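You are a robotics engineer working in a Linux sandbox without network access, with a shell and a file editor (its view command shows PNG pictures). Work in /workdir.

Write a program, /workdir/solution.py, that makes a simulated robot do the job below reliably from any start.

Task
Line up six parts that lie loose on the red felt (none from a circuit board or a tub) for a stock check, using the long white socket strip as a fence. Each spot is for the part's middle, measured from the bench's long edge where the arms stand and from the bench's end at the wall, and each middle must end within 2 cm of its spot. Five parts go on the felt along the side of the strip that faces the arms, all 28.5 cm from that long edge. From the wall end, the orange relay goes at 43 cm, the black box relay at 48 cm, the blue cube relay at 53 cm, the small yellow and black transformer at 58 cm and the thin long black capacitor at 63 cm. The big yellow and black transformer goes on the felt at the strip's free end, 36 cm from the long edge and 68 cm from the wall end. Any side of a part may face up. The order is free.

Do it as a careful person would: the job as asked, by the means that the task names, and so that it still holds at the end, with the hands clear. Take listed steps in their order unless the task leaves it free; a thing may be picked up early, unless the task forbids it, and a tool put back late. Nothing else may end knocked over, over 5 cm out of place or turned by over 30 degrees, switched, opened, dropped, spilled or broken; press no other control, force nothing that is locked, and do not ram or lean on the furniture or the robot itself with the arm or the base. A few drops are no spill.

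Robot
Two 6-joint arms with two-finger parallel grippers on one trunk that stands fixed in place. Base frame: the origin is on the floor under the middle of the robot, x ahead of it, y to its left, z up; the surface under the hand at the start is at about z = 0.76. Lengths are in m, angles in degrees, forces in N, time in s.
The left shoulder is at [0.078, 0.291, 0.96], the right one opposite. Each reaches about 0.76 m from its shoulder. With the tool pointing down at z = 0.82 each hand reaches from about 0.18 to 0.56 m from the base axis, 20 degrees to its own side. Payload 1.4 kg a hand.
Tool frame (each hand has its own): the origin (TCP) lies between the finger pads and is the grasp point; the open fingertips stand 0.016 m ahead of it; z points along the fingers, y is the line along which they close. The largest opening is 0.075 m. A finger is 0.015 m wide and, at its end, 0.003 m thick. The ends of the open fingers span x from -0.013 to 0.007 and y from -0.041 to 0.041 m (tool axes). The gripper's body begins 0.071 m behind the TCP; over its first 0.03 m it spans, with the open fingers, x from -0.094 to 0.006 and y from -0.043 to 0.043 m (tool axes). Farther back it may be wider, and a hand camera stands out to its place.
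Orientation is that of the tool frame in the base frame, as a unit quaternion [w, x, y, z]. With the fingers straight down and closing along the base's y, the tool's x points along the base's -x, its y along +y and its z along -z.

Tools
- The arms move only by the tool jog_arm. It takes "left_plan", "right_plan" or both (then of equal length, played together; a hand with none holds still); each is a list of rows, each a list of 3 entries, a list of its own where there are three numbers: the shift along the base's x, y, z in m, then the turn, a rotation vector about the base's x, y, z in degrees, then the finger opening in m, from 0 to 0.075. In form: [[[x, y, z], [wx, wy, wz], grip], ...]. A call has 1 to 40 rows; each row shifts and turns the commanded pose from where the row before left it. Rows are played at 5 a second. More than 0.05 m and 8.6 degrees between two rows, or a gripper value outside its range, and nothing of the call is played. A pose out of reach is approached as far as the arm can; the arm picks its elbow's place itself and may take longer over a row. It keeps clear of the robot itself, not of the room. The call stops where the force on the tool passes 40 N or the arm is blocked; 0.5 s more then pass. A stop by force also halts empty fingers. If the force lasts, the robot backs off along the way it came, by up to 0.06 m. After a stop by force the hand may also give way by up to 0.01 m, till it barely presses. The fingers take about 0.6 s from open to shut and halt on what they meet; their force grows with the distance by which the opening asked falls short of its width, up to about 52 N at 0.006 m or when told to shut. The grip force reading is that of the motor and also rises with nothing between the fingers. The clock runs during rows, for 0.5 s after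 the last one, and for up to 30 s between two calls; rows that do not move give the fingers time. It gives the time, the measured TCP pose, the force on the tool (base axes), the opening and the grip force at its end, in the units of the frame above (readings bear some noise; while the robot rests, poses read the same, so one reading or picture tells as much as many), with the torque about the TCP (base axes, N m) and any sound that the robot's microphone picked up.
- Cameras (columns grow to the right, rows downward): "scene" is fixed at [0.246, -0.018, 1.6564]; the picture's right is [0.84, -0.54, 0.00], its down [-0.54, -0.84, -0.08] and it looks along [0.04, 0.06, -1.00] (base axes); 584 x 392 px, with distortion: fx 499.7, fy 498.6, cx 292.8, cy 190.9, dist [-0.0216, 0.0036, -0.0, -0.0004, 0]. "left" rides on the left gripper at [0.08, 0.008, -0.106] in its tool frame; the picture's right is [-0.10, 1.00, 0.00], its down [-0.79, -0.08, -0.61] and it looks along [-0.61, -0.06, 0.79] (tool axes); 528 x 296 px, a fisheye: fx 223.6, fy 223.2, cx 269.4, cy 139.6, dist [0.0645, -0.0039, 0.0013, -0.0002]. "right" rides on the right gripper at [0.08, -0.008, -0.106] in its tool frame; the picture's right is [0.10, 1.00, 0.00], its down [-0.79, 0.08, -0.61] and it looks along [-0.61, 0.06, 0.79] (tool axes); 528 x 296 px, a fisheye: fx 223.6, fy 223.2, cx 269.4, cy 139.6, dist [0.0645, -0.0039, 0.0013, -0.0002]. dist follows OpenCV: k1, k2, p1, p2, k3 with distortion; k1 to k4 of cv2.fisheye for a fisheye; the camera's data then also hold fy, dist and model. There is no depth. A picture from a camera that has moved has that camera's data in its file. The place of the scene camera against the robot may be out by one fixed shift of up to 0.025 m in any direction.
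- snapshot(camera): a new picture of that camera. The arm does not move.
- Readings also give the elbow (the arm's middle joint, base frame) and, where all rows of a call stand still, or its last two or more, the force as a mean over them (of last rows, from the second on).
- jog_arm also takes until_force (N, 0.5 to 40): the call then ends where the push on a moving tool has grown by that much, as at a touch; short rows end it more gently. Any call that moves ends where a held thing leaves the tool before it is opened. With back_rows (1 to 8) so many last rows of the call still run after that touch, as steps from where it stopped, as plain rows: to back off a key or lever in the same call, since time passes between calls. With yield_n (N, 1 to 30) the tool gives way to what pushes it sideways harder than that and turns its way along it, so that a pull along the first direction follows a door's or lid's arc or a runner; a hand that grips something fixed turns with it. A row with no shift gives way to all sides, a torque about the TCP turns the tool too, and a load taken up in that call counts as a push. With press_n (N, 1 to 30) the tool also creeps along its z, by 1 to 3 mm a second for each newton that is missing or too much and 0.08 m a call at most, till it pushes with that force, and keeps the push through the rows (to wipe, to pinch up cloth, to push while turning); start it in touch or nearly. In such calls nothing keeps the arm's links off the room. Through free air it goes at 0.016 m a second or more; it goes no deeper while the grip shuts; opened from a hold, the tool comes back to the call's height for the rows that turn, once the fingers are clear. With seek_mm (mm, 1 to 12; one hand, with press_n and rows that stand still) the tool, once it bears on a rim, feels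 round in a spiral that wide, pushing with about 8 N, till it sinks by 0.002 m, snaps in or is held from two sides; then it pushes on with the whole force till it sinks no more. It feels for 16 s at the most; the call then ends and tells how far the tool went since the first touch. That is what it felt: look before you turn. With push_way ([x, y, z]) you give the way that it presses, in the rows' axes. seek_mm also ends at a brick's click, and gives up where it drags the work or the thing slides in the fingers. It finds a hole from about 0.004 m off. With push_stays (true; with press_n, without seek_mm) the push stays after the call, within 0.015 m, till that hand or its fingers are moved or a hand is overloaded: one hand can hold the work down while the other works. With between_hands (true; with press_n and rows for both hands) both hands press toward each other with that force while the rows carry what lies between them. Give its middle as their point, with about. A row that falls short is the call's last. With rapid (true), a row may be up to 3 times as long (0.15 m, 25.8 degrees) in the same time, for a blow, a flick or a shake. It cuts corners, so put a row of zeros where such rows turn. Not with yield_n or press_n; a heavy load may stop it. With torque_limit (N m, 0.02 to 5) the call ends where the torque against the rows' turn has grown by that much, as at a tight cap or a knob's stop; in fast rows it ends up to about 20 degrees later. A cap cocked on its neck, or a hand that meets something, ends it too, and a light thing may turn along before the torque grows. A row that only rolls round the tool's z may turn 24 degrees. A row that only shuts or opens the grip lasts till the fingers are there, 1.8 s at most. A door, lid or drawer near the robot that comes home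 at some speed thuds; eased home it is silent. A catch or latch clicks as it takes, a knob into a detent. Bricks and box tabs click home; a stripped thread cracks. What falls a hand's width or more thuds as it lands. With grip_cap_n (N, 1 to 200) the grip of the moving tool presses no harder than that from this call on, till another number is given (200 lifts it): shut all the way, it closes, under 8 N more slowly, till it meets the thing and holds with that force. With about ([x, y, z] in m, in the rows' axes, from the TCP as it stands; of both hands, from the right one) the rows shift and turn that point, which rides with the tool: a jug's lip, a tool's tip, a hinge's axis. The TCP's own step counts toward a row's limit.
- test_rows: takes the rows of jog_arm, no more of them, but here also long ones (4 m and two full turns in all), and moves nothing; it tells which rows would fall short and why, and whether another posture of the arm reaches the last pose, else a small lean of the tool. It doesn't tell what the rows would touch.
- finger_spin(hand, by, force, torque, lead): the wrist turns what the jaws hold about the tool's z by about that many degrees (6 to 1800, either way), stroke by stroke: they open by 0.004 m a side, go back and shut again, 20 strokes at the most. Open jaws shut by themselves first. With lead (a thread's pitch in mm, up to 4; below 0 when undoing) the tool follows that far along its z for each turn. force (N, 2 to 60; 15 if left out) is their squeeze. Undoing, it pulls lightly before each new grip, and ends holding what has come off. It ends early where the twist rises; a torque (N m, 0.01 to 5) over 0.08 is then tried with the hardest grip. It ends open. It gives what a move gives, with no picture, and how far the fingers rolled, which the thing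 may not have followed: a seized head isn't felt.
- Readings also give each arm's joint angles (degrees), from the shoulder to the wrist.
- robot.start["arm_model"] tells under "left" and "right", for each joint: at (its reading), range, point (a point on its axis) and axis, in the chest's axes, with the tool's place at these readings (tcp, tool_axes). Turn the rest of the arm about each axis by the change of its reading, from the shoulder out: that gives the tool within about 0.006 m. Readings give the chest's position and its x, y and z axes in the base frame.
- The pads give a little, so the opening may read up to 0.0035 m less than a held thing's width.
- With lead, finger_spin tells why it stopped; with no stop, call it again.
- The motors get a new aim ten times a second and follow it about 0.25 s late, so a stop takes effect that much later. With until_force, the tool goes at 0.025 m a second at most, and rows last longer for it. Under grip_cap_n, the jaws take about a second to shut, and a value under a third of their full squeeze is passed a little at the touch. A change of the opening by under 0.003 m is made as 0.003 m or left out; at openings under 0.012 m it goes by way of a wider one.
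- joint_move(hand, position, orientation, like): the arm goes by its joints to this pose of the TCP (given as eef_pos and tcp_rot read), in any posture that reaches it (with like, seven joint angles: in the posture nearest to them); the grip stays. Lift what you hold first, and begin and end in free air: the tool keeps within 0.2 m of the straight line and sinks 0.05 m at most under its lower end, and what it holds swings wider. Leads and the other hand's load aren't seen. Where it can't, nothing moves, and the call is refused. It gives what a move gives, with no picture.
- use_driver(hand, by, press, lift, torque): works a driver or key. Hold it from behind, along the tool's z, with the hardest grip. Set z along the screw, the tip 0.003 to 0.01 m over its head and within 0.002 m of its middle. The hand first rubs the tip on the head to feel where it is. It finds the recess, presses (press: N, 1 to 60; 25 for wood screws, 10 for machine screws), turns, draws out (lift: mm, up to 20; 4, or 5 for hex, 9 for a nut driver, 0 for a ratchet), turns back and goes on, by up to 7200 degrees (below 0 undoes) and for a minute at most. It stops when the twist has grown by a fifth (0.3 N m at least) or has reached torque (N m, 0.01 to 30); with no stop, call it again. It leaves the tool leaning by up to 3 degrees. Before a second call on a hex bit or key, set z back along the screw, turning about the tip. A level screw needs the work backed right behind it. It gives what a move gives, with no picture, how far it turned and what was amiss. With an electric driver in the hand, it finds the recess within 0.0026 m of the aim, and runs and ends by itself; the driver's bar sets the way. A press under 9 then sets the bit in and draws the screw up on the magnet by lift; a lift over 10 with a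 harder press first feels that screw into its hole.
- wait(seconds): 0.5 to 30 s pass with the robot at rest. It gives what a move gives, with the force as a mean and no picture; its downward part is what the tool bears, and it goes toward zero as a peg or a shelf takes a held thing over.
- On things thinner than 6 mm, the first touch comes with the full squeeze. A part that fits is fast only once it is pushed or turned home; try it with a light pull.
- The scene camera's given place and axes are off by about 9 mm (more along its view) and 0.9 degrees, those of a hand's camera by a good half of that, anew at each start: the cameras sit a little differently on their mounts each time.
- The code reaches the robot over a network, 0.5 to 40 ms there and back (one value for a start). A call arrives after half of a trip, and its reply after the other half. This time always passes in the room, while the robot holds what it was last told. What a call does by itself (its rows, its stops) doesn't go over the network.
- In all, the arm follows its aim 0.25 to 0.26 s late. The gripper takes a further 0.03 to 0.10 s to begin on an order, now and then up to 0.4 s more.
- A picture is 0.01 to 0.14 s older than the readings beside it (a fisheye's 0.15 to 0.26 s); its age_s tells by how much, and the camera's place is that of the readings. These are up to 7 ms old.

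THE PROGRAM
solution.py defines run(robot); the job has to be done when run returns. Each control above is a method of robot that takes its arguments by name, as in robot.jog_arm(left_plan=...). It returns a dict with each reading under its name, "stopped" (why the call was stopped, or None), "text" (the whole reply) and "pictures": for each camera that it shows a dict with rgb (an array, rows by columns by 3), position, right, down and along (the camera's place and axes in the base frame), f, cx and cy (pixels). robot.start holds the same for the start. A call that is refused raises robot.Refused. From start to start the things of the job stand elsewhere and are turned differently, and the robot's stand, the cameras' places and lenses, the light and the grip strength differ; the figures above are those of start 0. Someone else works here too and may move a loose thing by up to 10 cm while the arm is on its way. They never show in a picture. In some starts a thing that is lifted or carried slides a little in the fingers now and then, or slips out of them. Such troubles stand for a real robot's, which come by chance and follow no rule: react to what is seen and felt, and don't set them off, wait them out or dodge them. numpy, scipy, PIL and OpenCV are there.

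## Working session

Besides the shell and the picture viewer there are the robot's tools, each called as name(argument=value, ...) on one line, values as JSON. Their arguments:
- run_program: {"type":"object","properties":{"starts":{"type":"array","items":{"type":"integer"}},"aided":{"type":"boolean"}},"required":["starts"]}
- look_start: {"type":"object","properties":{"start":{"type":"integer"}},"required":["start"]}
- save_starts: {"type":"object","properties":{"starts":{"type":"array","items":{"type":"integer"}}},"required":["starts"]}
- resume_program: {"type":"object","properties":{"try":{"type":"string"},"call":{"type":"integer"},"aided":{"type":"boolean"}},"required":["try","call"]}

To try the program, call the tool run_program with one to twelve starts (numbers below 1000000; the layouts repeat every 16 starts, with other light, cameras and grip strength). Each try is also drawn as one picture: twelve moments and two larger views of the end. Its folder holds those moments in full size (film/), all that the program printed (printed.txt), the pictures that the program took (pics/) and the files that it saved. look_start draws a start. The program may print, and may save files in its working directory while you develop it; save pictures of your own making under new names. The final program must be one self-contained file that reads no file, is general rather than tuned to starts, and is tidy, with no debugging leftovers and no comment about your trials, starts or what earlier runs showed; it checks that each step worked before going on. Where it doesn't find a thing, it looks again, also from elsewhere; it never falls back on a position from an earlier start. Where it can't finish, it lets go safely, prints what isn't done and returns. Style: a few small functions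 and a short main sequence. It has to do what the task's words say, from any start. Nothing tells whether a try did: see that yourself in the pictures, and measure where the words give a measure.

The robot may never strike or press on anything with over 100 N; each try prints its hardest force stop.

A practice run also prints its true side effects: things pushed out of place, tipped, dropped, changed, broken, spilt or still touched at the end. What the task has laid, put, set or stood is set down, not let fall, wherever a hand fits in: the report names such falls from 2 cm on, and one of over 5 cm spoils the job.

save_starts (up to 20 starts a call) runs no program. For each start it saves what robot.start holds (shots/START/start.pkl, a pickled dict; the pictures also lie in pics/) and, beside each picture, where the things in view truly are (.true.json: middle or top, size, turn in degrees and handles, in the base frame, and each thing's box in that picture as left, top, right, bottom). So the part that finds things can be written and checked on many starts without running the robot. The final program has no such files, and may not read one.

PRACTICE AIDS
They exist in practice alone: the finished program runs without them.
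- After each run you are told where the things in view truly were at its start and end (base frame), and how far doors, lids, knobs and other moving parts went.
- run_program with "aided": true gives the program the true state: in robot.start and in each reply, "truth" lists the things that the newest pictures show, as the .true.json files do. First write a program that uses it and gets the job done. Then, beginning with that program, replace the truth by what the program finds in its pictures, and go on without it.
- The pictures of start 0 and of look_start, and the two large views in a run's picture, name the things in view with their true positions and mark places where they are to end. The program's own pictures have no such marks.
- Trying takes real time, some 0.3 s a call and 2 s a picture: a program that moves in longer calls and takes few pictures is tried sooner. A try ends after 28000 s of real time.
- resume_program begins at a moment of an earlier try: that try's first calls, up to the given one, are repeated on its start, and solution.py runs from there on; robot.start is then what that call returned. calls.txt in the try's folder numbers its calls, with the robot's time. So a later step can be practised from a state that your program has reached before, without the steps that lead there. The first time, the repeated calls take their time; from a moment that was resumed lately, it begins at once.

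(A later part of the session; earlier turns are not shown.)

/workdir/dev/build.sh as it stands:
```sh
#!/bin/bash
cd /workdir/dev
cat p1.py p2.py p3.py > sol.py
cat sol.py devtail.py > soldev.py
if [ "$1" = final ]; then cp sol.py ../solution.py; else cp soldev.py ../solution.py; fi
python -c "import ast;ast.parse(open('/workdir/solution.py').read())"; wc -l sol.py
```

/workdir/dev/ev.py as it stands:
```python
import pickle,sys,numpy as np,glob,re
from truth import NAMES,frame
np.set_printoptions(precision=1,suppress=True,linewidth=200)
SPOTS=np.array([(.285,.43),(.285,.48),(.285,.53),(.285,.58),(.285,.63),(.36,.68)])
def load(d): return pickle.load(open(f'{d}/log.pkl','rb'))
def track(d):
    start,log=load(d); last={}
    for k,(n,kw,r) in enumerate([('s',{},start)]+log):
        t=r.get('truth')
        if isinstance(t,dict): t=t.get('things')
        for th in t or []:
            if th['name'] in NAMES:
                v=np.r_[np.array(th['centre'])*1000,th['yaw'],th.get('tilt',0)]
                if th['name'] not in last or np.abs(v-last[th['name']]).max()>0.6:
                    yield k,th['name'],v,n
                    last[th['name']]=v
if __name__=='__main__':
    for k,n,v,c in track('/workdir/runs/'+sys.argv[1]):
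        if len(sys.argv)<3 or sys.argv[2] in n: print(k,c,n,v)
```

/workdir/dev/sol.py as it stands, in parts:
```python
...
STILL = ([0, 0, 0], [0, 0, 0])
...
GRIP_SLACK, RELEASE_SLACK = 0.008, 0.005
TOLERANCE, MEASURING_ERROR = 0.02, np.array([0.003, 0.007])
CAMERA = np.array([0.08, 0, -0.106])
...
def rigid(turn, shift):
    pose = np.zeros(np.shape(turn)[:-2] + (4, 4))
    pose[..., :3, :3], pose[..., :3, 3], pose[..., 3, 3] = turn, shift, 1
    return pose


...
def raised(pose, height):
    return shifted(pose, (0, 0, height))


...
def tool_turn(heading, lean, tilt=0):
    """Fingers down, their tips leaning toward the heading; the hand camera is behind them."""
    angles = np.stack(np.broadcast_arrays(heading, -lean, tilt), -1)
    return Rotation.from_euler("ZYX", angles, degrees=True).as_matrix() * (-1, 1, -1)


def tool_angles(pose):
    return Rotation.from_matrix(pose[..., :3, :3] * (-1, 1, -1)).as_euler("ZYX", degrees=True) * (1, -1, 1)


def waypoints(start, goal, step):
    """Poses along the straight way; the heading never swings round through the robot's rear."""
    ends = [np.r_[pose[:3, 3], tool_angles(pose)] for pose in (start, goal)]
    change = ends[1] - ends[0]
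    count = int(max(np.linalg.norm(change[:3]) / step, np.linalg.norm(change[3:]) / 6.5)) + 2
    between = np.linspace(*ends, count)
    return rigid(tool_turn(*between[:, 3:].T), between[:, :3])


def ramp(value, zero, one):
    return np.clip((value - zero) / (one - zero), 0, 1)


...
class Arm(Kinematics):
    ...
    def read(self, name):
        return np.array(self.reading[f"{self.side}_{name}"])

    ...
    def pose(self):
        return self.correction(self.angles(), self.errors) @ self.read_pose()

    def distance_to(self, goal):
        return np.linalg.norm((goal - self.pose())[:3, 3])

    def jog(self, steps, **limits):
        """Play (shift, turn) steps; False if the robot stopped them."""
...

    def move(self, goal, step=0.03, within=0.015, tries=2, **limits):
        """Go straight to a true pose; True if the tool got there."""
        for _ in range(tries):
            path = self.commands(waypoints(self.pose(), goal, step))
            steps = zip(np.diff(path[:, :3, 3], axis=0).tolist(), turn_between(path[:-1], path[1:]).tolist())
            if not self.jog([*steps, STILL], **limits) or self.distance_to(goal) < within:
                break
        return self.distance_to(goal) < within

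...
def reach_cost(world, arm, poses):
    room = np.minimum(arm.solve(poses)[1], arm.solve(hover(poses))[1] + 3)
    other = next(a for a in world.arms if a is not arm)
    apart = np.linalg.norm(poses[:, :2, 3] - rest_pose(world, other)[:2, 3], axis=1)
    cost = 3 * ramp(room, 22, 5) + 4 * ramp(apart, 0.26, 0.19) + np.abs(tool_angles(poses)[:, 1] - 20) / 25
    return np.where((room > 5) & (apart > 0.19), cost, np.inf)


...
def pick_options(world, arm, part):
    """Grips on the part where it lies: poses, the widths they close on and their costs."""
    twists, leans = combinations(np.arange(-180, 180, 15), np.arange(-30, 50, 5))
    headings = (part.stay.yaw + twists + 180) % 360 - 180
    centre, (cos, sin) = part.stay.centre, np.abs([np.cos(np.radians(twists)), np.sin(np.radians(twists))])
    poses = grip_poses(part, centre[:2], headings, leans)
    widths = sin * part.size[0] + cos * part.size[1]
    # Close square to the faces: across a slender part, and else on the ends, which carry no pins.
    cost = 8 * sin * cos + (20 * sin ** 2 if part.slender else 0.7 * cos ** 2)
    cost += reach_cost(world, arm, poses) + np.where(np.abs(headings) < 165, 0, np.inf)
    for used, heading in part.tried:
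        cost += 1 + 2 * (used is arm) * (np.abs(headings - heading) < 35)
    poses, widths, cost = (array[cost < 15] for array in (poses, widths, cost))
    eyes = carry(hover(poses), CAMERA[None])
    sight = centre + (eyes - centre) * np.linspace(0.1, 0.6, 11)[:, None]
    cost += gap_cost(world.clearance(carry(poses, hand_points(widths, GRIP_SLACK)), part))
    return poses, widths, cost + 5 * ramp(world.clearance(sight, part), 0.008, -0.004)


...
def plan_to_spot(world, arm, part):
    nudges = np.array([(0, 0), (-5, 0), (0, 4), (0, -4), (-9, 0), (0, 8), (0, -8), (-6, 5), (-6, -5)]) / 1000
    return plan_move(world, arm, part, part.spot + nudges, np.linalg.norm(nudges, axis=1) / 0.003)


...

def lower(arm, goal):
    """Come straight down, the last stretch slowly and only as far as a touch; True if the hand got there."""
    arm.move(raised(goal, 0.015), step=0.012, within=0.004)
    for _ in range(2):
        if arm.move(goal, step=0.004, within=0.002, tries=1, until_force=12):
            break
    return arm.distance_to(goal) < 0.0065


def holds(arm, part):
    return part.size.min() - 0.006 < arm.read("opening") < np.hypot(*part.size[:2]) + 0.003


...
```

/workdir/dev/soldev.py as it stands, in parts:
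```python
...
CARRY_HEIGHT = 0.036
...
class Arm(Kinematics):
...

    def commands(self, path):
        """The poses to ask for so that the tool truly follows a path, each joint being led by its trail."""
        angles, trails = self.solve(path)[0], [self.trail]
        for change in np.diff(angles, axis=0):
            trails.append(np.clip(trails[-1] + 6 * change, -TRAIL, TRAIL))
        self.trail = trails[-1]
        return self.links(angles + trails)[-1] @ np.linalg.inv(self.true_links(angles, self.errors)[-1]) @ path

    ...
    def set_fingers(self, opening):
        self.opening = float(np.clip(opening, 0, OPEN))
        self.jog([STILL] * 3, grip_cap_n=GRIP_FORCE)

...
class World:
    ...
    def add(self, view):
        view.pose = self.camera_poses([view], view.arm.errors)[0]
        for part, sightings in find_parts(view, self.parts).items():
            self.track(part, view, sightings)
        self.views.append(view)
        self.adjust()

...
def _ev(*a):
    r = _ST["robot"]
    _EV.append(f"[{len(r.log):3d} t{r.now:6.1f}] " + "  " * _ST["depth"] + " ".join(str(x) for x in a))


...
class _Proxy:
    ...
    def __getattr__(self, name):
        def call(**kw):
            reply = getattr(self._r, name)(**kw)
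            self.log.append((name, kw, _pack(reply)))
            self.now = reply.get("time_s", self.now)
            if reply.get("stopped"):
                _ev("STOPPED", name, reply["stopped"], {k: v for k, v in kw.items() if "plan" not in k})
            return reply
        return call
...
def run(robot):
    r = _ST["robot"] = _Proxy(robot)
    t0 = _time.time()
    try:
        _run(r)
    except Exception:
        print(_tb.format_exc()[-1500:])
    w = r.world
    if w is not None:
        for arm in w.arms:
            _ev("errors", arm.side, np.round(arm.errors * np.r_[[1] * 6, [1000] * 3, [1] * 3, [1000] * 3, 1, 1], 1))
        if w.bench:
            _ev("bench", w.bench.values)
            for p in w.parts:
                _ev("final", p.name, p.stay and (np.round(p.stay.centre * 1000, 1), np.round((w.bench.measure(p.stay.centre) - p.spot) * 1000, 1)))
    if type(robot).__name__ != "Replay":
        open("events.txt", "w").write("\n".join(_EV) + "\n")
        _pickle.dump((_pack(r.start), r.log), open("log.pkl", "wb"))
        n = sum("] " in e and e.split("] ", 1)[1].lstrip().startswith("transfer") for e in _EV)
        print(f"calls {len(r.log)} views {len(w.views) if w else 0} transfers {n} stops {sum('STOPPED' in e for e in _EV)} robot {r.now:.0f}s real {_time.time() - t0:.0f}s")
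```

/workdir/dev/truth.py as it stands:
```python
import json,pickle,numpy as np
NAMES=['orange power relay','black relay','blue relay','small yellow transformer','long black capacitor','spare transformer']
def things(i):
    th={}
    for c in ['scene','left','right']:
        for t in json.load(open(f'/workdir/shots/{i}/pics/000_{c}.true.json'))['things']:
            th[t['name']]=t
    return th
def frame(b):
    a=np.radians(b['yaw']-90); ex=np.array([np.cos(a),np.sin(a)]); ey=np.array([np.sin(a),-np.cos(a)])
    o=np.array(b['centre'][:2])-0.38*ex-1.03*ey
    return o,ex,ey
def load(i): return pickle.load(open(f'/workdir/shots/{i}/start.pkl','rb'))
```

```bash
cd /workdir/dev; sed -n '/^\[162/,/^\[205/p' ../runs/009_start36/events.txt | grep -v "next_move  *$" | sed 's/the force on the tool changed.*//' | cut -c1-200; python ev.py 009_start36 spare; tail -9 ../runs/009_start36/events.txt
```

```text
[162 t 289.1]     * add #28 right orang0.62[523, 202]y90 black0.55[524, 153]y85 blue 0.77[520, 102]y95 small0.72[522, 56]y105 big t0.85[569, -61]y20 lost:
[162 t 289.1]   -> line_up_on <big transformer right cost 5.5 pick [565, -63, 789] [20, 40, 0] place [595, -57, 789] [60, 40, 0] w 27>
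[162 t 289.1]   transfer  <big transformer right cost 5.5 pick [565, -63, 789] [20, 40, 0] place [595, -57, 789] [60, 40, 0] w 27>
[163 t 291.6]     * move right [478, -94, 899] [20, 40, 0] ok=True miss [-0.9  1.6  1.1] rot 0.4 F [-5.5 -2.1 -0.3] open 74.8
[164 t 294.6]     * set_fingers right 43.0 -> 43.3 force 0.1 F [-3.5 -0.6  0. ]
[165 t 296.5]     * move right [565, -63, 825] [20, 40, 0] ok=True miss [ 0.5 -1.3  0.9] rot 0.2 F [-9.1 -3.1  0.6] open 43.3
[165 t 296.5]     lower right [565, -63, 789] [20, 40, 0]
[166 t 297.6]       * move right [565, -63, 804] [20, 40, 0] ok=True miss [0.  0.7 2. ] rot 0.4 F [-1.7 -0.5  2.1] open 43.3
[167 t 299.4]       * move right [565, -63, 789] [20, 40, 0] ok=True miss [ 0.1 -0.6 -0.7] rot 0.4 F [-2.  -1.3  2.3] open 43.3
[167 t 299.4]     -> lower True
[168 t 301.5]     * set_fingers right 0.0 -> 27.7 force 17.5 F [-0.3 -0.3  1.8]
[170 t 304.4]     * move right [565, -63, 825] [20, 40, 0] ok=True miss [-0.5 -0.8 -0.7] rot 0.3 F [ 4.1  1.4 -2.2] open 27.7
[171 t 306.5]     * move right [595, -57, 825] [60, 40, 0] ok=True miss [1.7 0.7 5.9] rot 1.1 F [-6.8 -0.9  0.6] open 27.7
[171 t 306.5]     lower right [595, -57, 789] [60, 40, 0]
[172 t 307.8]       * move right [595, -57, 804] [60, 40, 0] ok=True miss [-0.5  0.4  0.9] rot 0.2 F [-1.2 -0.8  0.2] open 27.7
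[173 t 309.4]       * move right [595, -57, 789] [60, 40, 0] ok=True miss [ 0.7 -0.   1.8] rot 0.3 F [-0.7 -1.1  1.9] open 27.7
[173 t 309.4]     -> lower True
[173 t 309.4]     let_go right
[174 t 310.7]       * set_fingers right 39.7 -> 39.6 force 0.1 F [-4.7 -1.3  1.5]
[175 t 312.2]       * move right [596, -58, 825] [60, 40, 0] ok=True miss [ 1.8  0.6 -3. ] rot 0.4 F [ 5.3  1.7 -1.5] open 39.6
[175 t 312.2]     -> let_go None
[175 t 312.2]   -> transfer True
[176 t 313.6]   * move right [551, -137, 896] [60, 40, 0] ok=True miss [2.5 0.2 5.1] rot 0.6 F [4.8 2.4 0. ] open 39.6
[177 t 314.9]   * set_fingers right 75.0 -> 74.8 force 0.0 F [5.7 1.2 0.8]
[179 t 315.9]   * add #29 right orang0.82[523, 202]y90 blue 0.76[520, 103]y95 small0.88[523, 56]y105 capac0.89[522, 7]y15 big t0.70[598, -58]y60NEW lost:
[179 t 315.9] -> handle None
[179 t 315.9] -> next_move (<big transformer right cost 14.0 pick [593, -63, 789] [45, 40, 0] place [595, -53, 789] [60, 40, 0] w 35>, plan_to_spot)
[179 t 315.9] handle  <big transformer right cost 14.0 pick [593, -63, 789] [45, 40, 0] place [595, -53, 789] [60, 40, 0] w 35> plan_to_spot
[179 t 315.9]   line_up_on  <big transformer right cost 14.0 pick [593, -63, 789] [45, 40, 0] place [595, -53, 789] [60, 40, 0] w 35> plan_to_spot
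[180 t 319.4]     * move right [528, -128, 899] [45, 40, 0] ok=True miss [0.7 0.6 0. ] rot 0.3 F [ 6.3  1.  -1.2] open 74.8
[182 t 320.4]     * add #30 right orang0.73[522, 202]y90 blue 0.76[520, 103]y95 small0.91[522, 56]y105 capac0.88[522, 7]y15 big t0.74[597, -57]y55 lost:
[182 t 320.4]   -> line_up_on <big transformer right cost 11.5 pick [595, -59, 789] [55, 40, 0] place [595, -54, 789] [60, 40, 0] w 27>
[182 t 320.4]   transfer  <big transformer right cost 11.5 pick [595, -59, 789] [55, 40, 0] place [595, -54, 789] [60, 40, 0] w 27>
[183 t 323.0]     * move right [542, -135, 899] [55, 40, 0] ok=True miss [-0.6 -0.6  2.4] rot 0.4 F [-5.7 -0.1 -1.1] open 74.8
[184 t 325.9]     * set_fingers right 43.0 -> 44.7 force 0.0 F [-1.3 -0.5 -0.1]
[185 t 327.9]     * move right [595, -59, 825] [55, 40, 0] ok=True miss [-1.1  0.3  0.6] rot 0.2 F [-10.2  -4.7   0.7] open 44.7
[185 t 327.9]     lower right [595, -59, 789] [55, 40, 0]
[186 t 329.0]       * move right [595, -59, 804] [55, 40, 0] ok=True miss [ 0.2 -0.7  1.5] rot 0.2 F [-1.1  0.6  1.3] open 44.7
[187 t 331.2]         STOPPED jog_arm stopped in row 6 (right hand): 
[187 t 331.2]       * move right [595, -59, 789] [55, 40, 0] ok=False miss [-0.5  0.4 -3.3] rot 0.3 F [-2.3 -0.5  0.3] open 44.7
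[188 t 332.4]       * move right [595, -59, 789] [55, 40, 0] ok=True miss [-0.1 -1.  -0.5] rot 0.7 F [-2.6 -0.8 -0.3] open 44.7
[188 t 332.4]     -> lower True
[189 t 334.9]     * set_fingers right 0.0 -> 27.7 force 16.5 F [-0.4 -0.1  0.4]
[190 t 336.7]     * move right [595, -59, 825] [55, 40, 0] ok=True miss [-2.3 -0.4 -2.9] rot 0.7 F [-1.  -0.1 -3.4] open 27.7
[192 t 338.8]     * move right [595, -54, 825] [60, 40, 0] ok=True miss [-0.6  1.1  0.9] rot 0.4 F [-1.6 -0.9 -0.2] open 27.7
[192 t 338.8]     lower right [595, -54, 789] [60, 40, 0]
[193 t 339.9]       * move right [595, -54, 804] [60, 40, 0] ok=True miss [-0.3 -1.8 -0.6] rot 0.2 F [1.2 1.2 1.2] open 27.7
[194 t 341.1]         STOPPED jog_arm stopped in row 3 (right hand): 
[194 t 341.1]       * move right [595, -54, 789] [60, 40, 0] ok=False miss [-3.3 -0.8  2.3] rot 1.0 F [3.1 0.3 0.2] open 27.7
[195 t 342.3]         STOPPED jog_arm stopped in row 3 (right hand): 
[195 t 342.3]       * move right [595, -54, 789] [60, 40, 0] ok=False miss [-3.3 -2.4  1.9] rot 1.2 F [-1.2  0.4  0.4] open 27.7
[195 t 342.3]     -> lower True
[195 t 342.3]     let_go right
[196 t 343.6]       * set_fingers right 39.7 -> 39.6 force 0.1 F [-5.5 -2.3  0.3]
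[197 t 345.1]       * move right [592, -56, 827] [59, 39, 1] ok=True miss [2.5 0.7 1.7] rot 0.4 F [ 0.3  0.1 -1.9] open 39.6
[197 t 345.1]     -> let_go None
[197 t 345.1]   -> transfer True
[198 t 346.5]   * move right [550, -134, 903] [59, 39, 1] ok=True miss [ 2.4 -0.2  5.1] rot 1.0 F [ 5.6  1.1 -0.5] open 39.6
[199 t 347.8]   * set_fingers right 75.0 -> 74.8 force 0.3 F [5.3 1.9 0.8]
[201 t 348.8]   * add #31 right blue 0.77[520, 103]y95 small0.89[522, 56]y105 capac0.89[522, 6]y15 big t0.68[593, -55]y60NEW lost:
[201 t 348.8] -> handle None
[201 t 348.8] -> next_move (<big transformer right cost 9.1 pick [589, -62, 788] [60, 45, 0] place [597, -55, 788] [75, 45, 0] w 27>, plan_to_spot)
[201 t 348.8] handle  <big transformer right cost 9.1 pick [589, -62, 788] [60, 45, 0] place [597, -55, 788] [75, 45, 0] w 27> plan_to_spot
[201 t 348.8]   line_up_on  <big transformer right cost 9.1 pick [589, -62, 788] [60, 45, 0] place [597, -55, 788] [75, 45, 0] w 27> plan_to_spot
[202 t 351.9]     * move right [534, -157, 898] [60, 45, 0] ok=True miss [ 2.8 -0.   1.8] rot 0.5 F [6.2 0.7 0.4] open 74.8
[205 t 353.9]     * add #32 right orang0.75[523, 202]y90 blue 0.73[520, 103]y95 small0.84[522, 56]y105 capac0.87[522, 6]y15 big t0.61[593, -55]y60 lost:
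0 s spare transformer [567. -53. 775.  18.   0.]
168 jog_arm spare transformer [567. -53. 775.  20.   0.]
169 jog_arm spare transformer [565. -57. 804.  20.   1.]
170 jog_arm spare transformer [567. -54. 812.  20.   0.]
171 jog_arm spare transformer [596. -44. 815.  60.   2.]
172 jog_arm spare transformer [595. -47. 789.  60.   1.]
173 jog_arm spare transformer [596. -48. 775.  60.   1.]
174 jog_arm spare transformer [596. -48. 775.  60.   0.]
189 jog_arm spare transformer [596. -47. 775.  54.   0.]
190 jog_arm spare transformer [593. -50. 806.  55.   1.]
191 jog_arm spare transformer [597. -42. 817.  59.   1.]
192 jog_arm spare transformer [595. -42. 810.  60.   0.]
193 jog_arm spare transformer [595. -43. 788.  59.   0.]
194 jog_arm spare transformer [592. -44. 776.  59.   1.]
195 jog_arm spare transformer [592. -44. 775.  59.   1.]
196 jog_arm spare transformer [592. -44. 775.  59.   0.]
213 jog_arm spare transformer [592. -44. 775.  60.   0.]
214 jog_arm spare transformer [587. -46. 798.  60.   1.]
215 jog_arm spare transformer [594. -43. 814.  60.   0.]
216 jog_arm spare transformer [596. -38. 816.  75.   1.]
217 jog_arm spare transformer [593. -39. 793.  75.   0.]
218 jog_arm spare transformer [591. -40. 782.  75.   0.]
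219 jog_arm spare transformer [587. -41. 777.  75.   1.]
220 jog_arm spare transformer [585. -41. 775.  75.   0.]
243 jog_arm spare transformer [584. -43. 809.  75.   1.]
244 jog_arm spare transformer [603. -35. 830.  75.   2.]
245 jog_arm spare transformer [590. -39. 799.  75.   1.]
246 jog_arm spare transformer [595. -38. 809.  75.   0.]
247 jog_arm spare transformer [600. -37. 800.  75.   1.]
248 jog_arm spare transformer [595. -40. 784.  75.   1.]
249 jog_arm spare transformer [593. -40. 775.  75.   0.]
250 jog_arm spare transformer [592. -39. 776.  75.   0.]
251 jog_arm spare transformer [592. -39. 775.  75.   0.]
[261 t 442.0] errors left [ 0.2  1.1 -0.   6.4  1.6  0.6  0.5  0.5  2.8 -0.4  0.2  0.2 -0.2 -3.7 -4.2  0.9 -0.4]
[261 t 442.0] errors right [ 0.2  0.8  0.1 -3.5  1.1 -1.6 -0.5 -0.5  1.9 -0.3  0.  -0.   2.3  1.8 -5.1  0.1 -0. ]
[261 t 442.0] bench [0.237 0.635 0.072]
[261 t 442.0] final orange relay (array([522.6, 201.5, 770.6]), array([-0.4,  3.8]))
[261 t 442.0] final black relay (array([523.6, 152.8, 766.6]), array([0.5, 2.5]))
[261 t 442.0] final blue relay (array([519.8, 102.3, 767.3]), array([-3.3,  3.1]))
[261 t 442.0] final small transformer (array([522.1,  55.2, 766.1]), array([-1.1,  0.1]))
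[261 t 442.0] final capacitor (array([522.3,   6.4, 765.8]), array([-0.9, -1. ]))
[261 t 442.0] final big transformer (array([593.3, -49.5, 775. ]), array([-5. ,  4.9]))
```

```bash
cd /workdir/dev; sed -n '/^\[236/,/^\[252/p' ../runs/009_start36/events.txt | grep -v "next_move  *$" | sed 's/the force on the tool changed.*//' | cut -c1-200; python - <<'EOF'
import pickle,numpy as np
np.set_printoptions(precision=1,suppress=True,linewidth=200)
start,log=pickle.load(open('/workdir/runs/009_start36/log.pkl','rb'))
for k in range(238,251):
    n,kw,r=log[k-1]
    if n=='jog_arm': P=kw['right_plan']; print(k,len(P),'cmd',np.sum([p[0] for p in P],0)*1000,np.sum([p[1] for p in P],0),'pos',np.array(r['right_eef_pos'])*1000,r['right_joint angles'],r['right_wrist_force'],r['text'][:0])
print(log[243][2]['text'][:600])
EOF
```

```text
[236 t 403.0]     * add #36 right blue 0.67[520, 102]y95 small0.85[522, 55]y5 capac0.88[522, 6]y15 big t0.61[586, -52]y75 lost:
[236 t 403.0]   -> line_up_on <big transformer right cost 12.0 pick [585, -58, 788] [75, 45, 0] place [596, -56, 788] [75, 45, 0] w 27>
[236 t 403.0]   transfer  <big transformer right cost 12.0 pick [585, -58, 788] [75, 45, 0] place [596, -56, 788] [75, 45, 0] w 27>
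[237 t 405.3]     * move right [557, -164, 898] [75, 45, 0] ok=True miss [ 1.8 -0.4 -0. ] rot 0.3 F [-3.7  0.9 -0.4] open 74.8
[238 t 408.3]     * set_fingers right 43.0 -> 44.9 force 0.1 F [-1.  -0.3  1.9]
[239 t 410.4]     * move right [585, -58, 824] [75, 45, 0] ok=True miss [-1.5  1.6  1.3] rot 0.7 F [-12.2  -4.4   1. ] open 44.9
[239 t 410.4]     lower right [585, -58, 788] [75, 45, 0]
[240 t 411.6]       * move right [585, -58, 803] [75, 45, 0] ok=True miss [ 1.8 -1.5  0.2] rot 0.3 F [0.  0.5 1.7] open 44.9
[241 t 413.0]         STOPPED jog_arm stopped in row 5 (right hand): 
[241 t 413.0]       * move right [585, -58, 788] [75, 45, 0] ok=True miss [-1.   0.1  0.4] rot 0.1 F [ 4.   1.1 -0.1] open 44.9
[241 t 413.0]     -> lower True
[242 t 415.3]     * set_fingers right 0.0 -> 27.7 force 16.7 F [-3.1 -0.3  0.9]
[243 t 417.1]     * move right [585, -58, 824] [75, 45, 0] ok=True miss [-1.1 -2.8 -1.4] rot 1.0 F [ 0.7  0.  -3.1] open 27.7
[246 t 419.9]     * move right [596, -56, 824] [75, 45, 0] ok=True miss [-0.1 -0.9 -2.1] rot 0.5 F [-2.3  0.7 -1.7] open 27.7
[246 t 419.9]     lower right [596, -56, 788] [75, 45, 0]
[248 t 422.0]       * move right [596, -56, 803] [75, 45, 0] ok=False miss [-2.  -1.8 -5.8] rot 0.9 F [ 1.1 -0.3  0. ] open 27.7
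[249 t 423.1]         STOPPED jog_arm stopped in row 3 (right hand): 
[249 t 423.1]       * move right [596, -56, 788] [75, 45, 0] ok=False miss [-3.1 -3.1  0.4] rot 0.5 F [13.   3.4 -2.2] open 27.7
[250 t 424.2]         STOPPED jog_arm stopped in row 3 (right hand): 
[250 t 424.2]       * move right [596, -56, 788] [75, 45, 0] ok=False miss [-5.1 -0.1  0.5] rot 0.7 F [ 1.  -0.6 -0.7] open 27.7
[250 t 424.2]     -> lower True
[250 t 424.2]     let_go right
[251 t 425.5]       * set_fingers right 39.7 -> 39.6 force 0.0 F [ 1.8 -0.6  0.9]
[252 t 427.1]       * move right [591, -56, 825] [75, 45, 1] ok=True miss [-0.9 -0.1 -2.5] rot 0.1 F [ 1.1 -0.2 -2.4] open 39.6
238 3 cmd [0 0 0] [0 0 0] pos [ 558.7 -160.   894.4] [6.5, 47.1, 0.0, 62.7, 52.3, 48.1, -59.0] [-1.0, -0.3, 1.9] 
239 8 cmd [ 26.4 107.6 -75.4] [-0.8  0.5  0.1] pos [584.5 -53.4 821.3] [17.5, 63.9, 0.0, 48.6, 42.3, 52.0, -46.3] [-12.2, -4.4, 1.0] 
240 3 cmd [ -0.1  -6.3 -26.6] [-0.5  0.2 -0.7] pos [588.1 -56.4 798.9] [17.3, 65.2, 0.0, 51.3, 37.7, 52.6, -46.1] [0.0, 0.5, 1.7] 
241 5 cmd [ -3.8   6.3 -14.5] [ 0.4 -0.   1.3] pos [585.5 -54.8 784.2] [17.4, 66.3, 0.0, 52.7, 35.4, 52.4, -46.2] [4.0, 1.1, -0.1] 
242 3 cmd [0 0 0] [0 0 0] pos [584.5 -54.7 783.4] [17.5, 66.3, 0.0, 52.5, 35.8, 52.4, -46.2] [-3.1, -0.3, 0.9] 
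243 6 cmd [ 7.4 -1.8 50.5] [-0.1 -1.8 -0.5] pos [584.9 -57.8 818.6] [17.3, 63.8, 0.0, 49.1, 42.2, 52.9, -46.2] [0.7, 0.0, -3.1] 
244 2 cmd [10.   3.2 -9.3] [0.8 0.7 0.4] pos [604.7 -51.3 837.9] [17.2, 67.5, 0.0, 38.4, 46.4, 52.4, -46.3] [0.4, 1.0, 1.9] 
245 2 cmd [ -9.9   1.5 -21.4] [-0.7  2.2  0.6] pos [591.4 -52.8 808.4] [17.4, 68.7, 0.0, 41.9, 45.3, 52.3, -46.6] [-5.3, -1.8, -1.9] 
246 2 cmd [10.3 -2.6 21.4] [ 0.7 -1.9 -0.6] pos [597.3 -53.8 818. ] [17.2, 69.2, 0.0, 38.8, 47.0, 52.3, -46.5] [-2.3, 0.7, -1.7] 
247 3 cmd [ -3.7   2.7 -29.5] [-0.6  0.5 -0.1] pos [600.2 -51.1 807.8] [17.4, 69.2, 0.0, 41.5, 42.9, 52.3, -46.5] [0.2, 0.3, 1.1] 
248 2 cmd [-1.4 -4.4 -8.8] [-0.4  0.8 -0.5] pos [595.7 -54.6 793.2] [17.3, 69.7, 0.0, 43.3, 41.9, 52.9, -46.1] [1.1, -0.3, 0.0] 
249 4 cmd [ 2.9  2.1 -7.8] [ 1.1 -0.9  0.9] pos [594.8 -55.8 784.4] [17.1, 69.8, 0.0, 45.3, 39.8, 52.5, -46.5] [13.0, 3.4, -2.2] 
250 3 cmd [2.  7.  2.2] [ 0.2 -0.4  0.5] pos [592.8 -52.9 784.6] [17.4, 70.0, 0.0, 44.8, 40.4, 52.2, -46.6] [1.0, -0.6, -0.7] 
time_s: 418.0
left_eef_pos: [0.2831, 0.3109, 0.9816]
left_tcp_rot: [0.148, 0.007, 0.989, -0.015]
left_wrist_force: [0.4, -0.2, -0.4]
left_moment: [0.02, 0.02, 0.0]
left_opening: 0.0746
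left_gripper_force: 0.1
left_joint angles: [-4.2, -16.8, 0.0, 117.9, 62.1, 86.9, -4.6]
left_elbow: [0.004, 0.2959, 1.2129]
right_eef_pos: [0.6047, -0.0513, 0.8379]
right_tcp_rot: [0.298, -0.549, 0.741, 0.246]
right_wrist_force: [0.4, 1.0, 1.9]
right_moment: [-0.05, -0.01, -0.06]
right_opening: 0.0277
right_gripper_force: 16.9
right_joint angles: [17.2, 67.5, 0.0, 38.4, 46.4, 52.4, -46.3]
right_elbow: [0.3119, -0
```

```bash
cd /workdir/dev; sed -n '/^\[ 63/,/^\[ 94/p' ../runs/009_start46/events.txt | grep -v "next_move  *$" | cut -c1-200; grep "big t" ../runs/009_start46/events.txt | grep "add" | sed 's/.*add \(#[0-9]* [a-z]*\).*big t/\1 /' | tr '\n' ';'; python ev.py 009_start46 spare
```

```text
[ 63 t 113.2]     * add #18 right orang0.65[263, 168]y140 black0.77[339, 167]y175 blue 0.72[217, 86]y115 small0.88[349, 97]y140 capac0.83[298, 26]y90 big t0.93[320, -61]y160 lost:
[ 63 t 113.2]   -> line_up_on <big transformer right cost 1.7 pick [318, -63, 789] [70, 20, 0] place [498, -39, 789] [90, 20, 0] w 35>
[ 63 t 113.2]   transfer  <big transformer right cost 1.7 pick [318, -63, 789] [70, 20, 0] place [498, -39, 789] [90, 20, 0] w 35>
[ 64 t 116.0]     * move right [304, -101, 899] [70, 20, 0] ok=True miss [-0.3  0.9  0.7] rot 0.4 F [3.6 1.7 0.4] open 75.0
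[ 65 t 118.5]     * set_fingers right 51.0 -> 51.2 force 0.2 F [ 0.9 -0.4 -0.1]
[ 66 t 120.2]     * move right [318, -63, 825] [70, 20, 0] ok=True miss [-0.5 -0.4 -0.4] rot 0.4 F [-2.3 -2.6  2.7] open 51.2
[ 66 t 120.2]     lower right [318, -63, 789] [70, 20, 0]
[ 67 t 121.4]       * move right [318, -63, 804] [70, 20, 0] ok=True miss [-1.9 -1.3  1.1] rot 0.4 F [-0.8 -1.7  2.1] open 51.2
[ 68 t 123.1]       * move right [318, -63, 789] [70, 20, 0] ok=False miss [-1.  -0.2 -2.4] rot 0.4 F [-1.6 -0.9  1.8] open 51.2
[ 69 t 124.3]       * move right [318, -63, 789] [70, 20, 0] ok=False miss [ 2.6 -0.5  0.7] rot 0.5 F [ 2.8  2.3 -2. ] open 51.2
[ 69 t 124.3]     -> lower True
[ 70 t 126.6]     * set_fingers right 0.0 -> 36.0 force 14.7 F [-1.3 -0.1 -0.1]
[ 71 t 128.3]     * move right [318, -63, 825] [70, 20, 0] ok=True miss [-0.6  2.  -2.1] rot 0.4 F [ 1.3 -0.4 -3.4] open 36.0
[ 72 t 131.1]     * move right [498, -39, 825] [90, 20, 0] ok=True miss [ 2.2 -1.9  1.7] rot 0.7 F [-10.8  -3.5  -1.9] open 36.0
[ 72 t 131.1]     lower right [498, -39, 789] [90, 20, 0]
[ 73 t 132.2]       * move right [498, -39, 804] [90, 20, 0] ok=True miss [-0.5  1.7  0.8] rot 0.3 F [0.2 0.3 1.3] open 36.0
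[ 74 t 134.3]       * move right [498, -39, 789] [90, 20, 0] ok=False miss [-0.6 -0.1  2.1] rot 0.3 F [3.8 2.5 3.3] open 36.0
[ 75 t 135.3]       * move right [498, -39, 789] [90, 20, 0] ok=False miss [ 0.2 -1.1  1.7] rot 0.3 F [4.9 2.3 4.3] open 36.0
[ 75 t 135.3]     -> lower True
[ 75 t 135.3]     let_go right
[ 76 t 136.6]       * set_fingers right 48.0 -> 48.0 force 0.2 F [2.6 0.3 1.7]
[ 77 t 138.1]       * move right [499, -40, 825] [90, 20, 0] ok=True miss [-1.2 -0.7 -7. ] rot 0.0 F [-0.6  0.5 -2.7] open 48.0
[ 77 t 138.1]     -> let_go None
[ 77 t 138.1]   -> transfer True
[ 78 t 139.5]   * move right [497, -81, 892] [90, 20, 0] ok=True miss [-0.2  0.6  2.8] rot 0.3 F [-6.2 -2.4 -3.2] open 48.0
[ 79 t 140.8]   * set_fingers right 75.0 -> 75.0 force 0.1 F [ 1.6  1.7 -0.2]
[ 81 t 141.8]   * add #19 right orang0.65[262, 167]y145 blue 0.90[216, 85]y115 capac0.84[298, 26]y90 big t0.74[497, -40]y5NEW lost:
[ 81 t 141.8] -> handle None
[ 81 t 141.8] -> next_move (<orange relay left cost 1.4 pick [261, 165, 780] [55, 15, 0] place [423, 215, 782] [0, 20, 0] w 29>, plan_to_spot)
[ 81 t 141.8] handle  <orange relay left cost 1.4 pick [261, 165, 780] [55, 15, 0] place [423, 215, 782] [0, 20, 0] w 29> plan_to_spot
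[ 81 t 141.8]   line_up_on  <orange relay left cost 1.4 pick [261, 165, 780] [55, 15, 0] place [423, 215, 782] [0, 20, 0] w 29> plan_to_spot
[ 82 t 151.5]     * move right [280, -300, 980] [0, 10, 0] ok=True miss [1.7 3.3 0.7] rot 0.3 F [ 2.1 -0.3  1.3] open 75.0
[ 83 t 154.1]     * move left [244, 141, 890] [55, 15, 0] ok=True miss [-1.7 -0.3 -2.8] rot 0.4 F [-1.5  2.1 -0.2] open 75.0
[ 85 t 155.1]     * add #20 left orang0.98[263, 167]y140 black0.83[339, 166]y175 small0.89[349, 96]y140 big t0.81[497, -39]y5 lost:
[ 86 t 163.1]     * move left [282, 206, 890] [-115, 20, 0] ok=True miss [ 0.4 -0.3 -0.1] rot 0.8 F [-2.1 -0.2 -1. ] open 75.0
[ 88 t 164.1]     * add #21 left orang0.57[263, 167]y140 black0.86[339, 167]y0 blue 0.87[217, 85]y115 small0.80[349, 97]y140 lost:
[ 89 t 171.5]     * move left [252, 149, 890] [50, 10, 0] ok=True miss [-0.9  0.2  0.3] rot 0.9 F [-2.1  1.8 -0.9] open 75.0
[ 91 t 172.5]     * add #22 left orang0.98[263, 167]y140 black0.84[339, 167]y0 small0.90[349, 97]y140 big t0.78[497, -39]y5 lost:
[ 92 t 180.6]     * move left [277, 183, 890] [-130, 10, 0] ok=True miss [1.3 1.4 0.8] rot 0.4 F [-0.9 -1.3 -0.2] open 75.0
[ 94 t 181.6]     * add #23 left orang0.92[263, 168]y140 black0.87[340, 167]y0 blue 0.89[217, 85]y115 small0.84[349, 97]y140 capac0.82[298, 26]y90 lost:
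#0 left ransformer;#1 left 0.76[311, -87]y165NEW lost:orange relay;#4 right 0.91[316, -59]y165 lost:orange relay;#5 right 0.90[318, -60]y165 lost:orange relay;#9 right 0.80[319, -61]y165 lost:;#10 right 0.91[320, -61]y165 lost:;#12 left 0.77[320, -63]y165 lost:;#13 left 0.80[320, -63]y165 lost:;#14 left 0.86[320, -62]y165 lost:;#15 left 0.81[321, -62]y165 lost:;#16 left 0.80[321, -62]y165 lost:;#18 right 0.93[320, -61]y160 lost:;#19 right 0.74[497, -40]y5NEW lost:;#20 left 0.81[497, -39]y5 lost:;#22 left 0.78[497, -39]y5 lost:;#30 left 0.59[496, -41]y5 lost:;#32 left 0.68[497, -40]y5 lost:;#33 right 0.72[496, -41]y5 lost:;#34 right 0.70[498, -36]y175NEW lost:;#37 left 0.76[499, -36]y175 lost:;0 s spare transformer [321. -68. 775. 162.   0.]
71 jog_arm spare transformer [319. -67. 807. 162.   1.]
72 jog_arm spare transformer [ 500.  -44.  810. -178.    1.]
73 jog_arm spare transformer [ 499.  -43.  789. -178.    1.]
74 jog_arm spare transformer [ 497.  -44.  775. -178.    1.]
75 jog_arm spare transformer [ 498.  -44.  775. -178.    1.]
76 jog_arm spare transformer [ 498.  -44.  775. -178.    0.]
203 jog_arm spare transformer [ 496.  -44.  775. -176.    0.]
204 jog_arm spare transformer [ 496.  -41.  812. -176.    0.]
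205 jog_arm spare transformer [498. -41. 813. 179.   0.]
206 jog_arm spare transformer [501. -38. 796. 179.   1.]
207 jog_arm spare transformer [498. -40. 778. 179.   0.]
208 jog_arm spare transformer [499. -40. 775. 179.   0.]
```

```bash
cd /workdir/dev; python - <<'EOF'
s=open('p1.py').read()
s=s.replace("np.array([0.003, 0.007])","np.array([0.003, 0.006])")
old=s[s.index("def waypoints("):s.index("def ramp(")]
s=s.replace(old,'''def waypoints(start, goal, step):
    """Poses along the straight way, eased in and out; the heading never swings through the robot's rear."""
    first, last = (np.r_[pose[:3, 3], tool_angles(pose)] for pose in (start, goal))
    change = last - first
    time = np.linspace(0, 1, int(1.5 * max(np.linalg.norm(change[:3]) / step, np.linalg.norm(change[3:]) / 7)) + 5)
    between = first + np.outer(time ** 2 * (3 - 2 * time), change)
    return rigid(tool_turn(*between[:, 3:].T), between[:, :3])


''')
s=s.replace('''    def move(self, goal, step=0.03, within=0.015, tries=2, **limits):''','''    def move(self, goal, step=0.03, within=0.015, tries=2):''')
s=s.replace("if not self.jog([*steps, STILL], **limits) or","if not self.jog([*steps, STILL]) or")
open('p1.py','w').write(s)
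s=open('p3.py').read()
s=s.replace("(0, 8), (0, -8)","(0, 7), (0, -7)")
old=s[s.index("def lower("):s.index("def holds(")]
s=s.replace(old,'''def lower(arm, goal):
    """Come straight down, the last stretch slowly; True if the hand got there or met the felt just short of it."""
    arm.move(raised(goal, 0.015), step=0.012, within=0.004)
    if not arm.move(goal, step=0.005, within=0.003, tries=1) and arm.distance_to(goal) < 0.01:
        arm.move(goal, tries=1)
    return arm.distance_to(goal) < 0.0065


''')
s=s.replace('''    cost += reach_cost(world, arm, poses) + np.where(np.abs(headings) < 165, 0, np.inf)
''','''    cost += reach_cost(world, arm, poses) + np.where(np.abs(headings) < 165, 0, np.inf)
    cost += np.abs(headings - tool_angles(arm.pose())[0]) / 150
''')
open('p3.py','w').write(s)
EOF
./build.sh; grep -n "limits" sol.py
```

```text
905 sol.py
168:        self.zero, self.limits, points, axes = (
170:        self.limits[2, 0] = STRAIGHT_ELBOW
195:        """Joint readings for true tool poses, and their room to the joint limits (0 if out of reach)."""
205:            angles = np.clip(angles + np.clip(np.degrees(step[..., 0]), -25, 25), *self.limits.T)
206:        room = np.abs(angles[..., None] - self.limits).min((1, 2))
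231:    def jog(self, steps, **limits):
235:            self.reading = self.robot.jog_arm(**{f"{self.side}_plan": rows[first:first + 40]}, **limits)
```

```bash
cd /workdir/dev; python - <<'EOF'
s=open('p1.py').read()
old=s[s.index("    def jog(self"):s.index("    def commands(")]
s=s.replace(old,'''    def jog(self, steps, **limits):
        """Play (shift, turn) steps; False if the robot refused or stopped them."""
        rows = [[list(shift), list(turn), self.opening] for shift, turn in steps]
        for first in range(0, len(rows), 40):
            try:
                self.reading = self.robot.jog_arm(**{f"{self.side}_plan": rows[first:first + 40]}, **limits)
            except self.robot.Refused:
                return False
            if self.reading["stopped"]:
                return False
        return True

''')
open('p1.py','w').write(s)
s=open('devtail.py').read()
s=s.replace('''            reply = getattr(self._r, name)(**kw)
''','''            try:
                reply = getattr(self._r, name)(**kw)
            except self.Refused as e:
                _ev("REFUSED", name, e)
                raise
''').replace("stops {sum('STOPPED' in e for e in _EV)}","stops {sum('STOPPED' in e or 'REFUSED' in e for e in _EV)}")
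open('devtail.py','w').write(s)
EOF
cat > droptail.py <<'EOF'


import os as _os, re as _re
_N = int(_re.findall(r"start(\d+)", _os.getcwd())[-1]) if "start" in _os.getcwd() else 0
_rng = np.random.default_rng(_N)
_move, _transfer = Arm.move, transfer
_D = dict(armed=None, done=set())


def transfer(world, plan):
    _D["armed"] = plan if plan.part not in _D["done"] and _N >= 1000 else None
    return _transfer(world, plan)


def _dropmove(arm, goal, **k):
    plan = _D["armed"]
    if plan and arm.opening == 0 and np.allclose(goal, raised(plan.place, CARRY_HEIGHT)):
        _D["armed"] = None
        _D["done"].add(plan.part)
        mid = waypoints(arm.pose(), goal, 0.01)
        mid = mid[int(len(mid) * _rng.uniform(0.1, 0.65))]
        h, l, _ = tool_angles(mid)
        _move(arm, rigid(tool_turn(h, l + _rng.uniform(-25, 25), _rng.choice([-1, 1]) * _rng.uniform(20, 40)), mid[:3, 3]))
        arm.set_fingers(0.06)
        _ev("DROP", plan.part.name)
        _move(arm, mid)
        arm.set_fingers(0)
    return _move(arm, goal, **k)


Arm.move = _dropmove
EOF
./build.sh; cat soldev.py droptail.py > ../solution.py; python -c "print([n%16 for n in (1000,1001,1002,1003,1004,1005,1006,1007,1008,1011)])"
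```

```text
908 sol.py
[8, 9, 10, 11, 12, 13, 14, 15, 0, 3]
```

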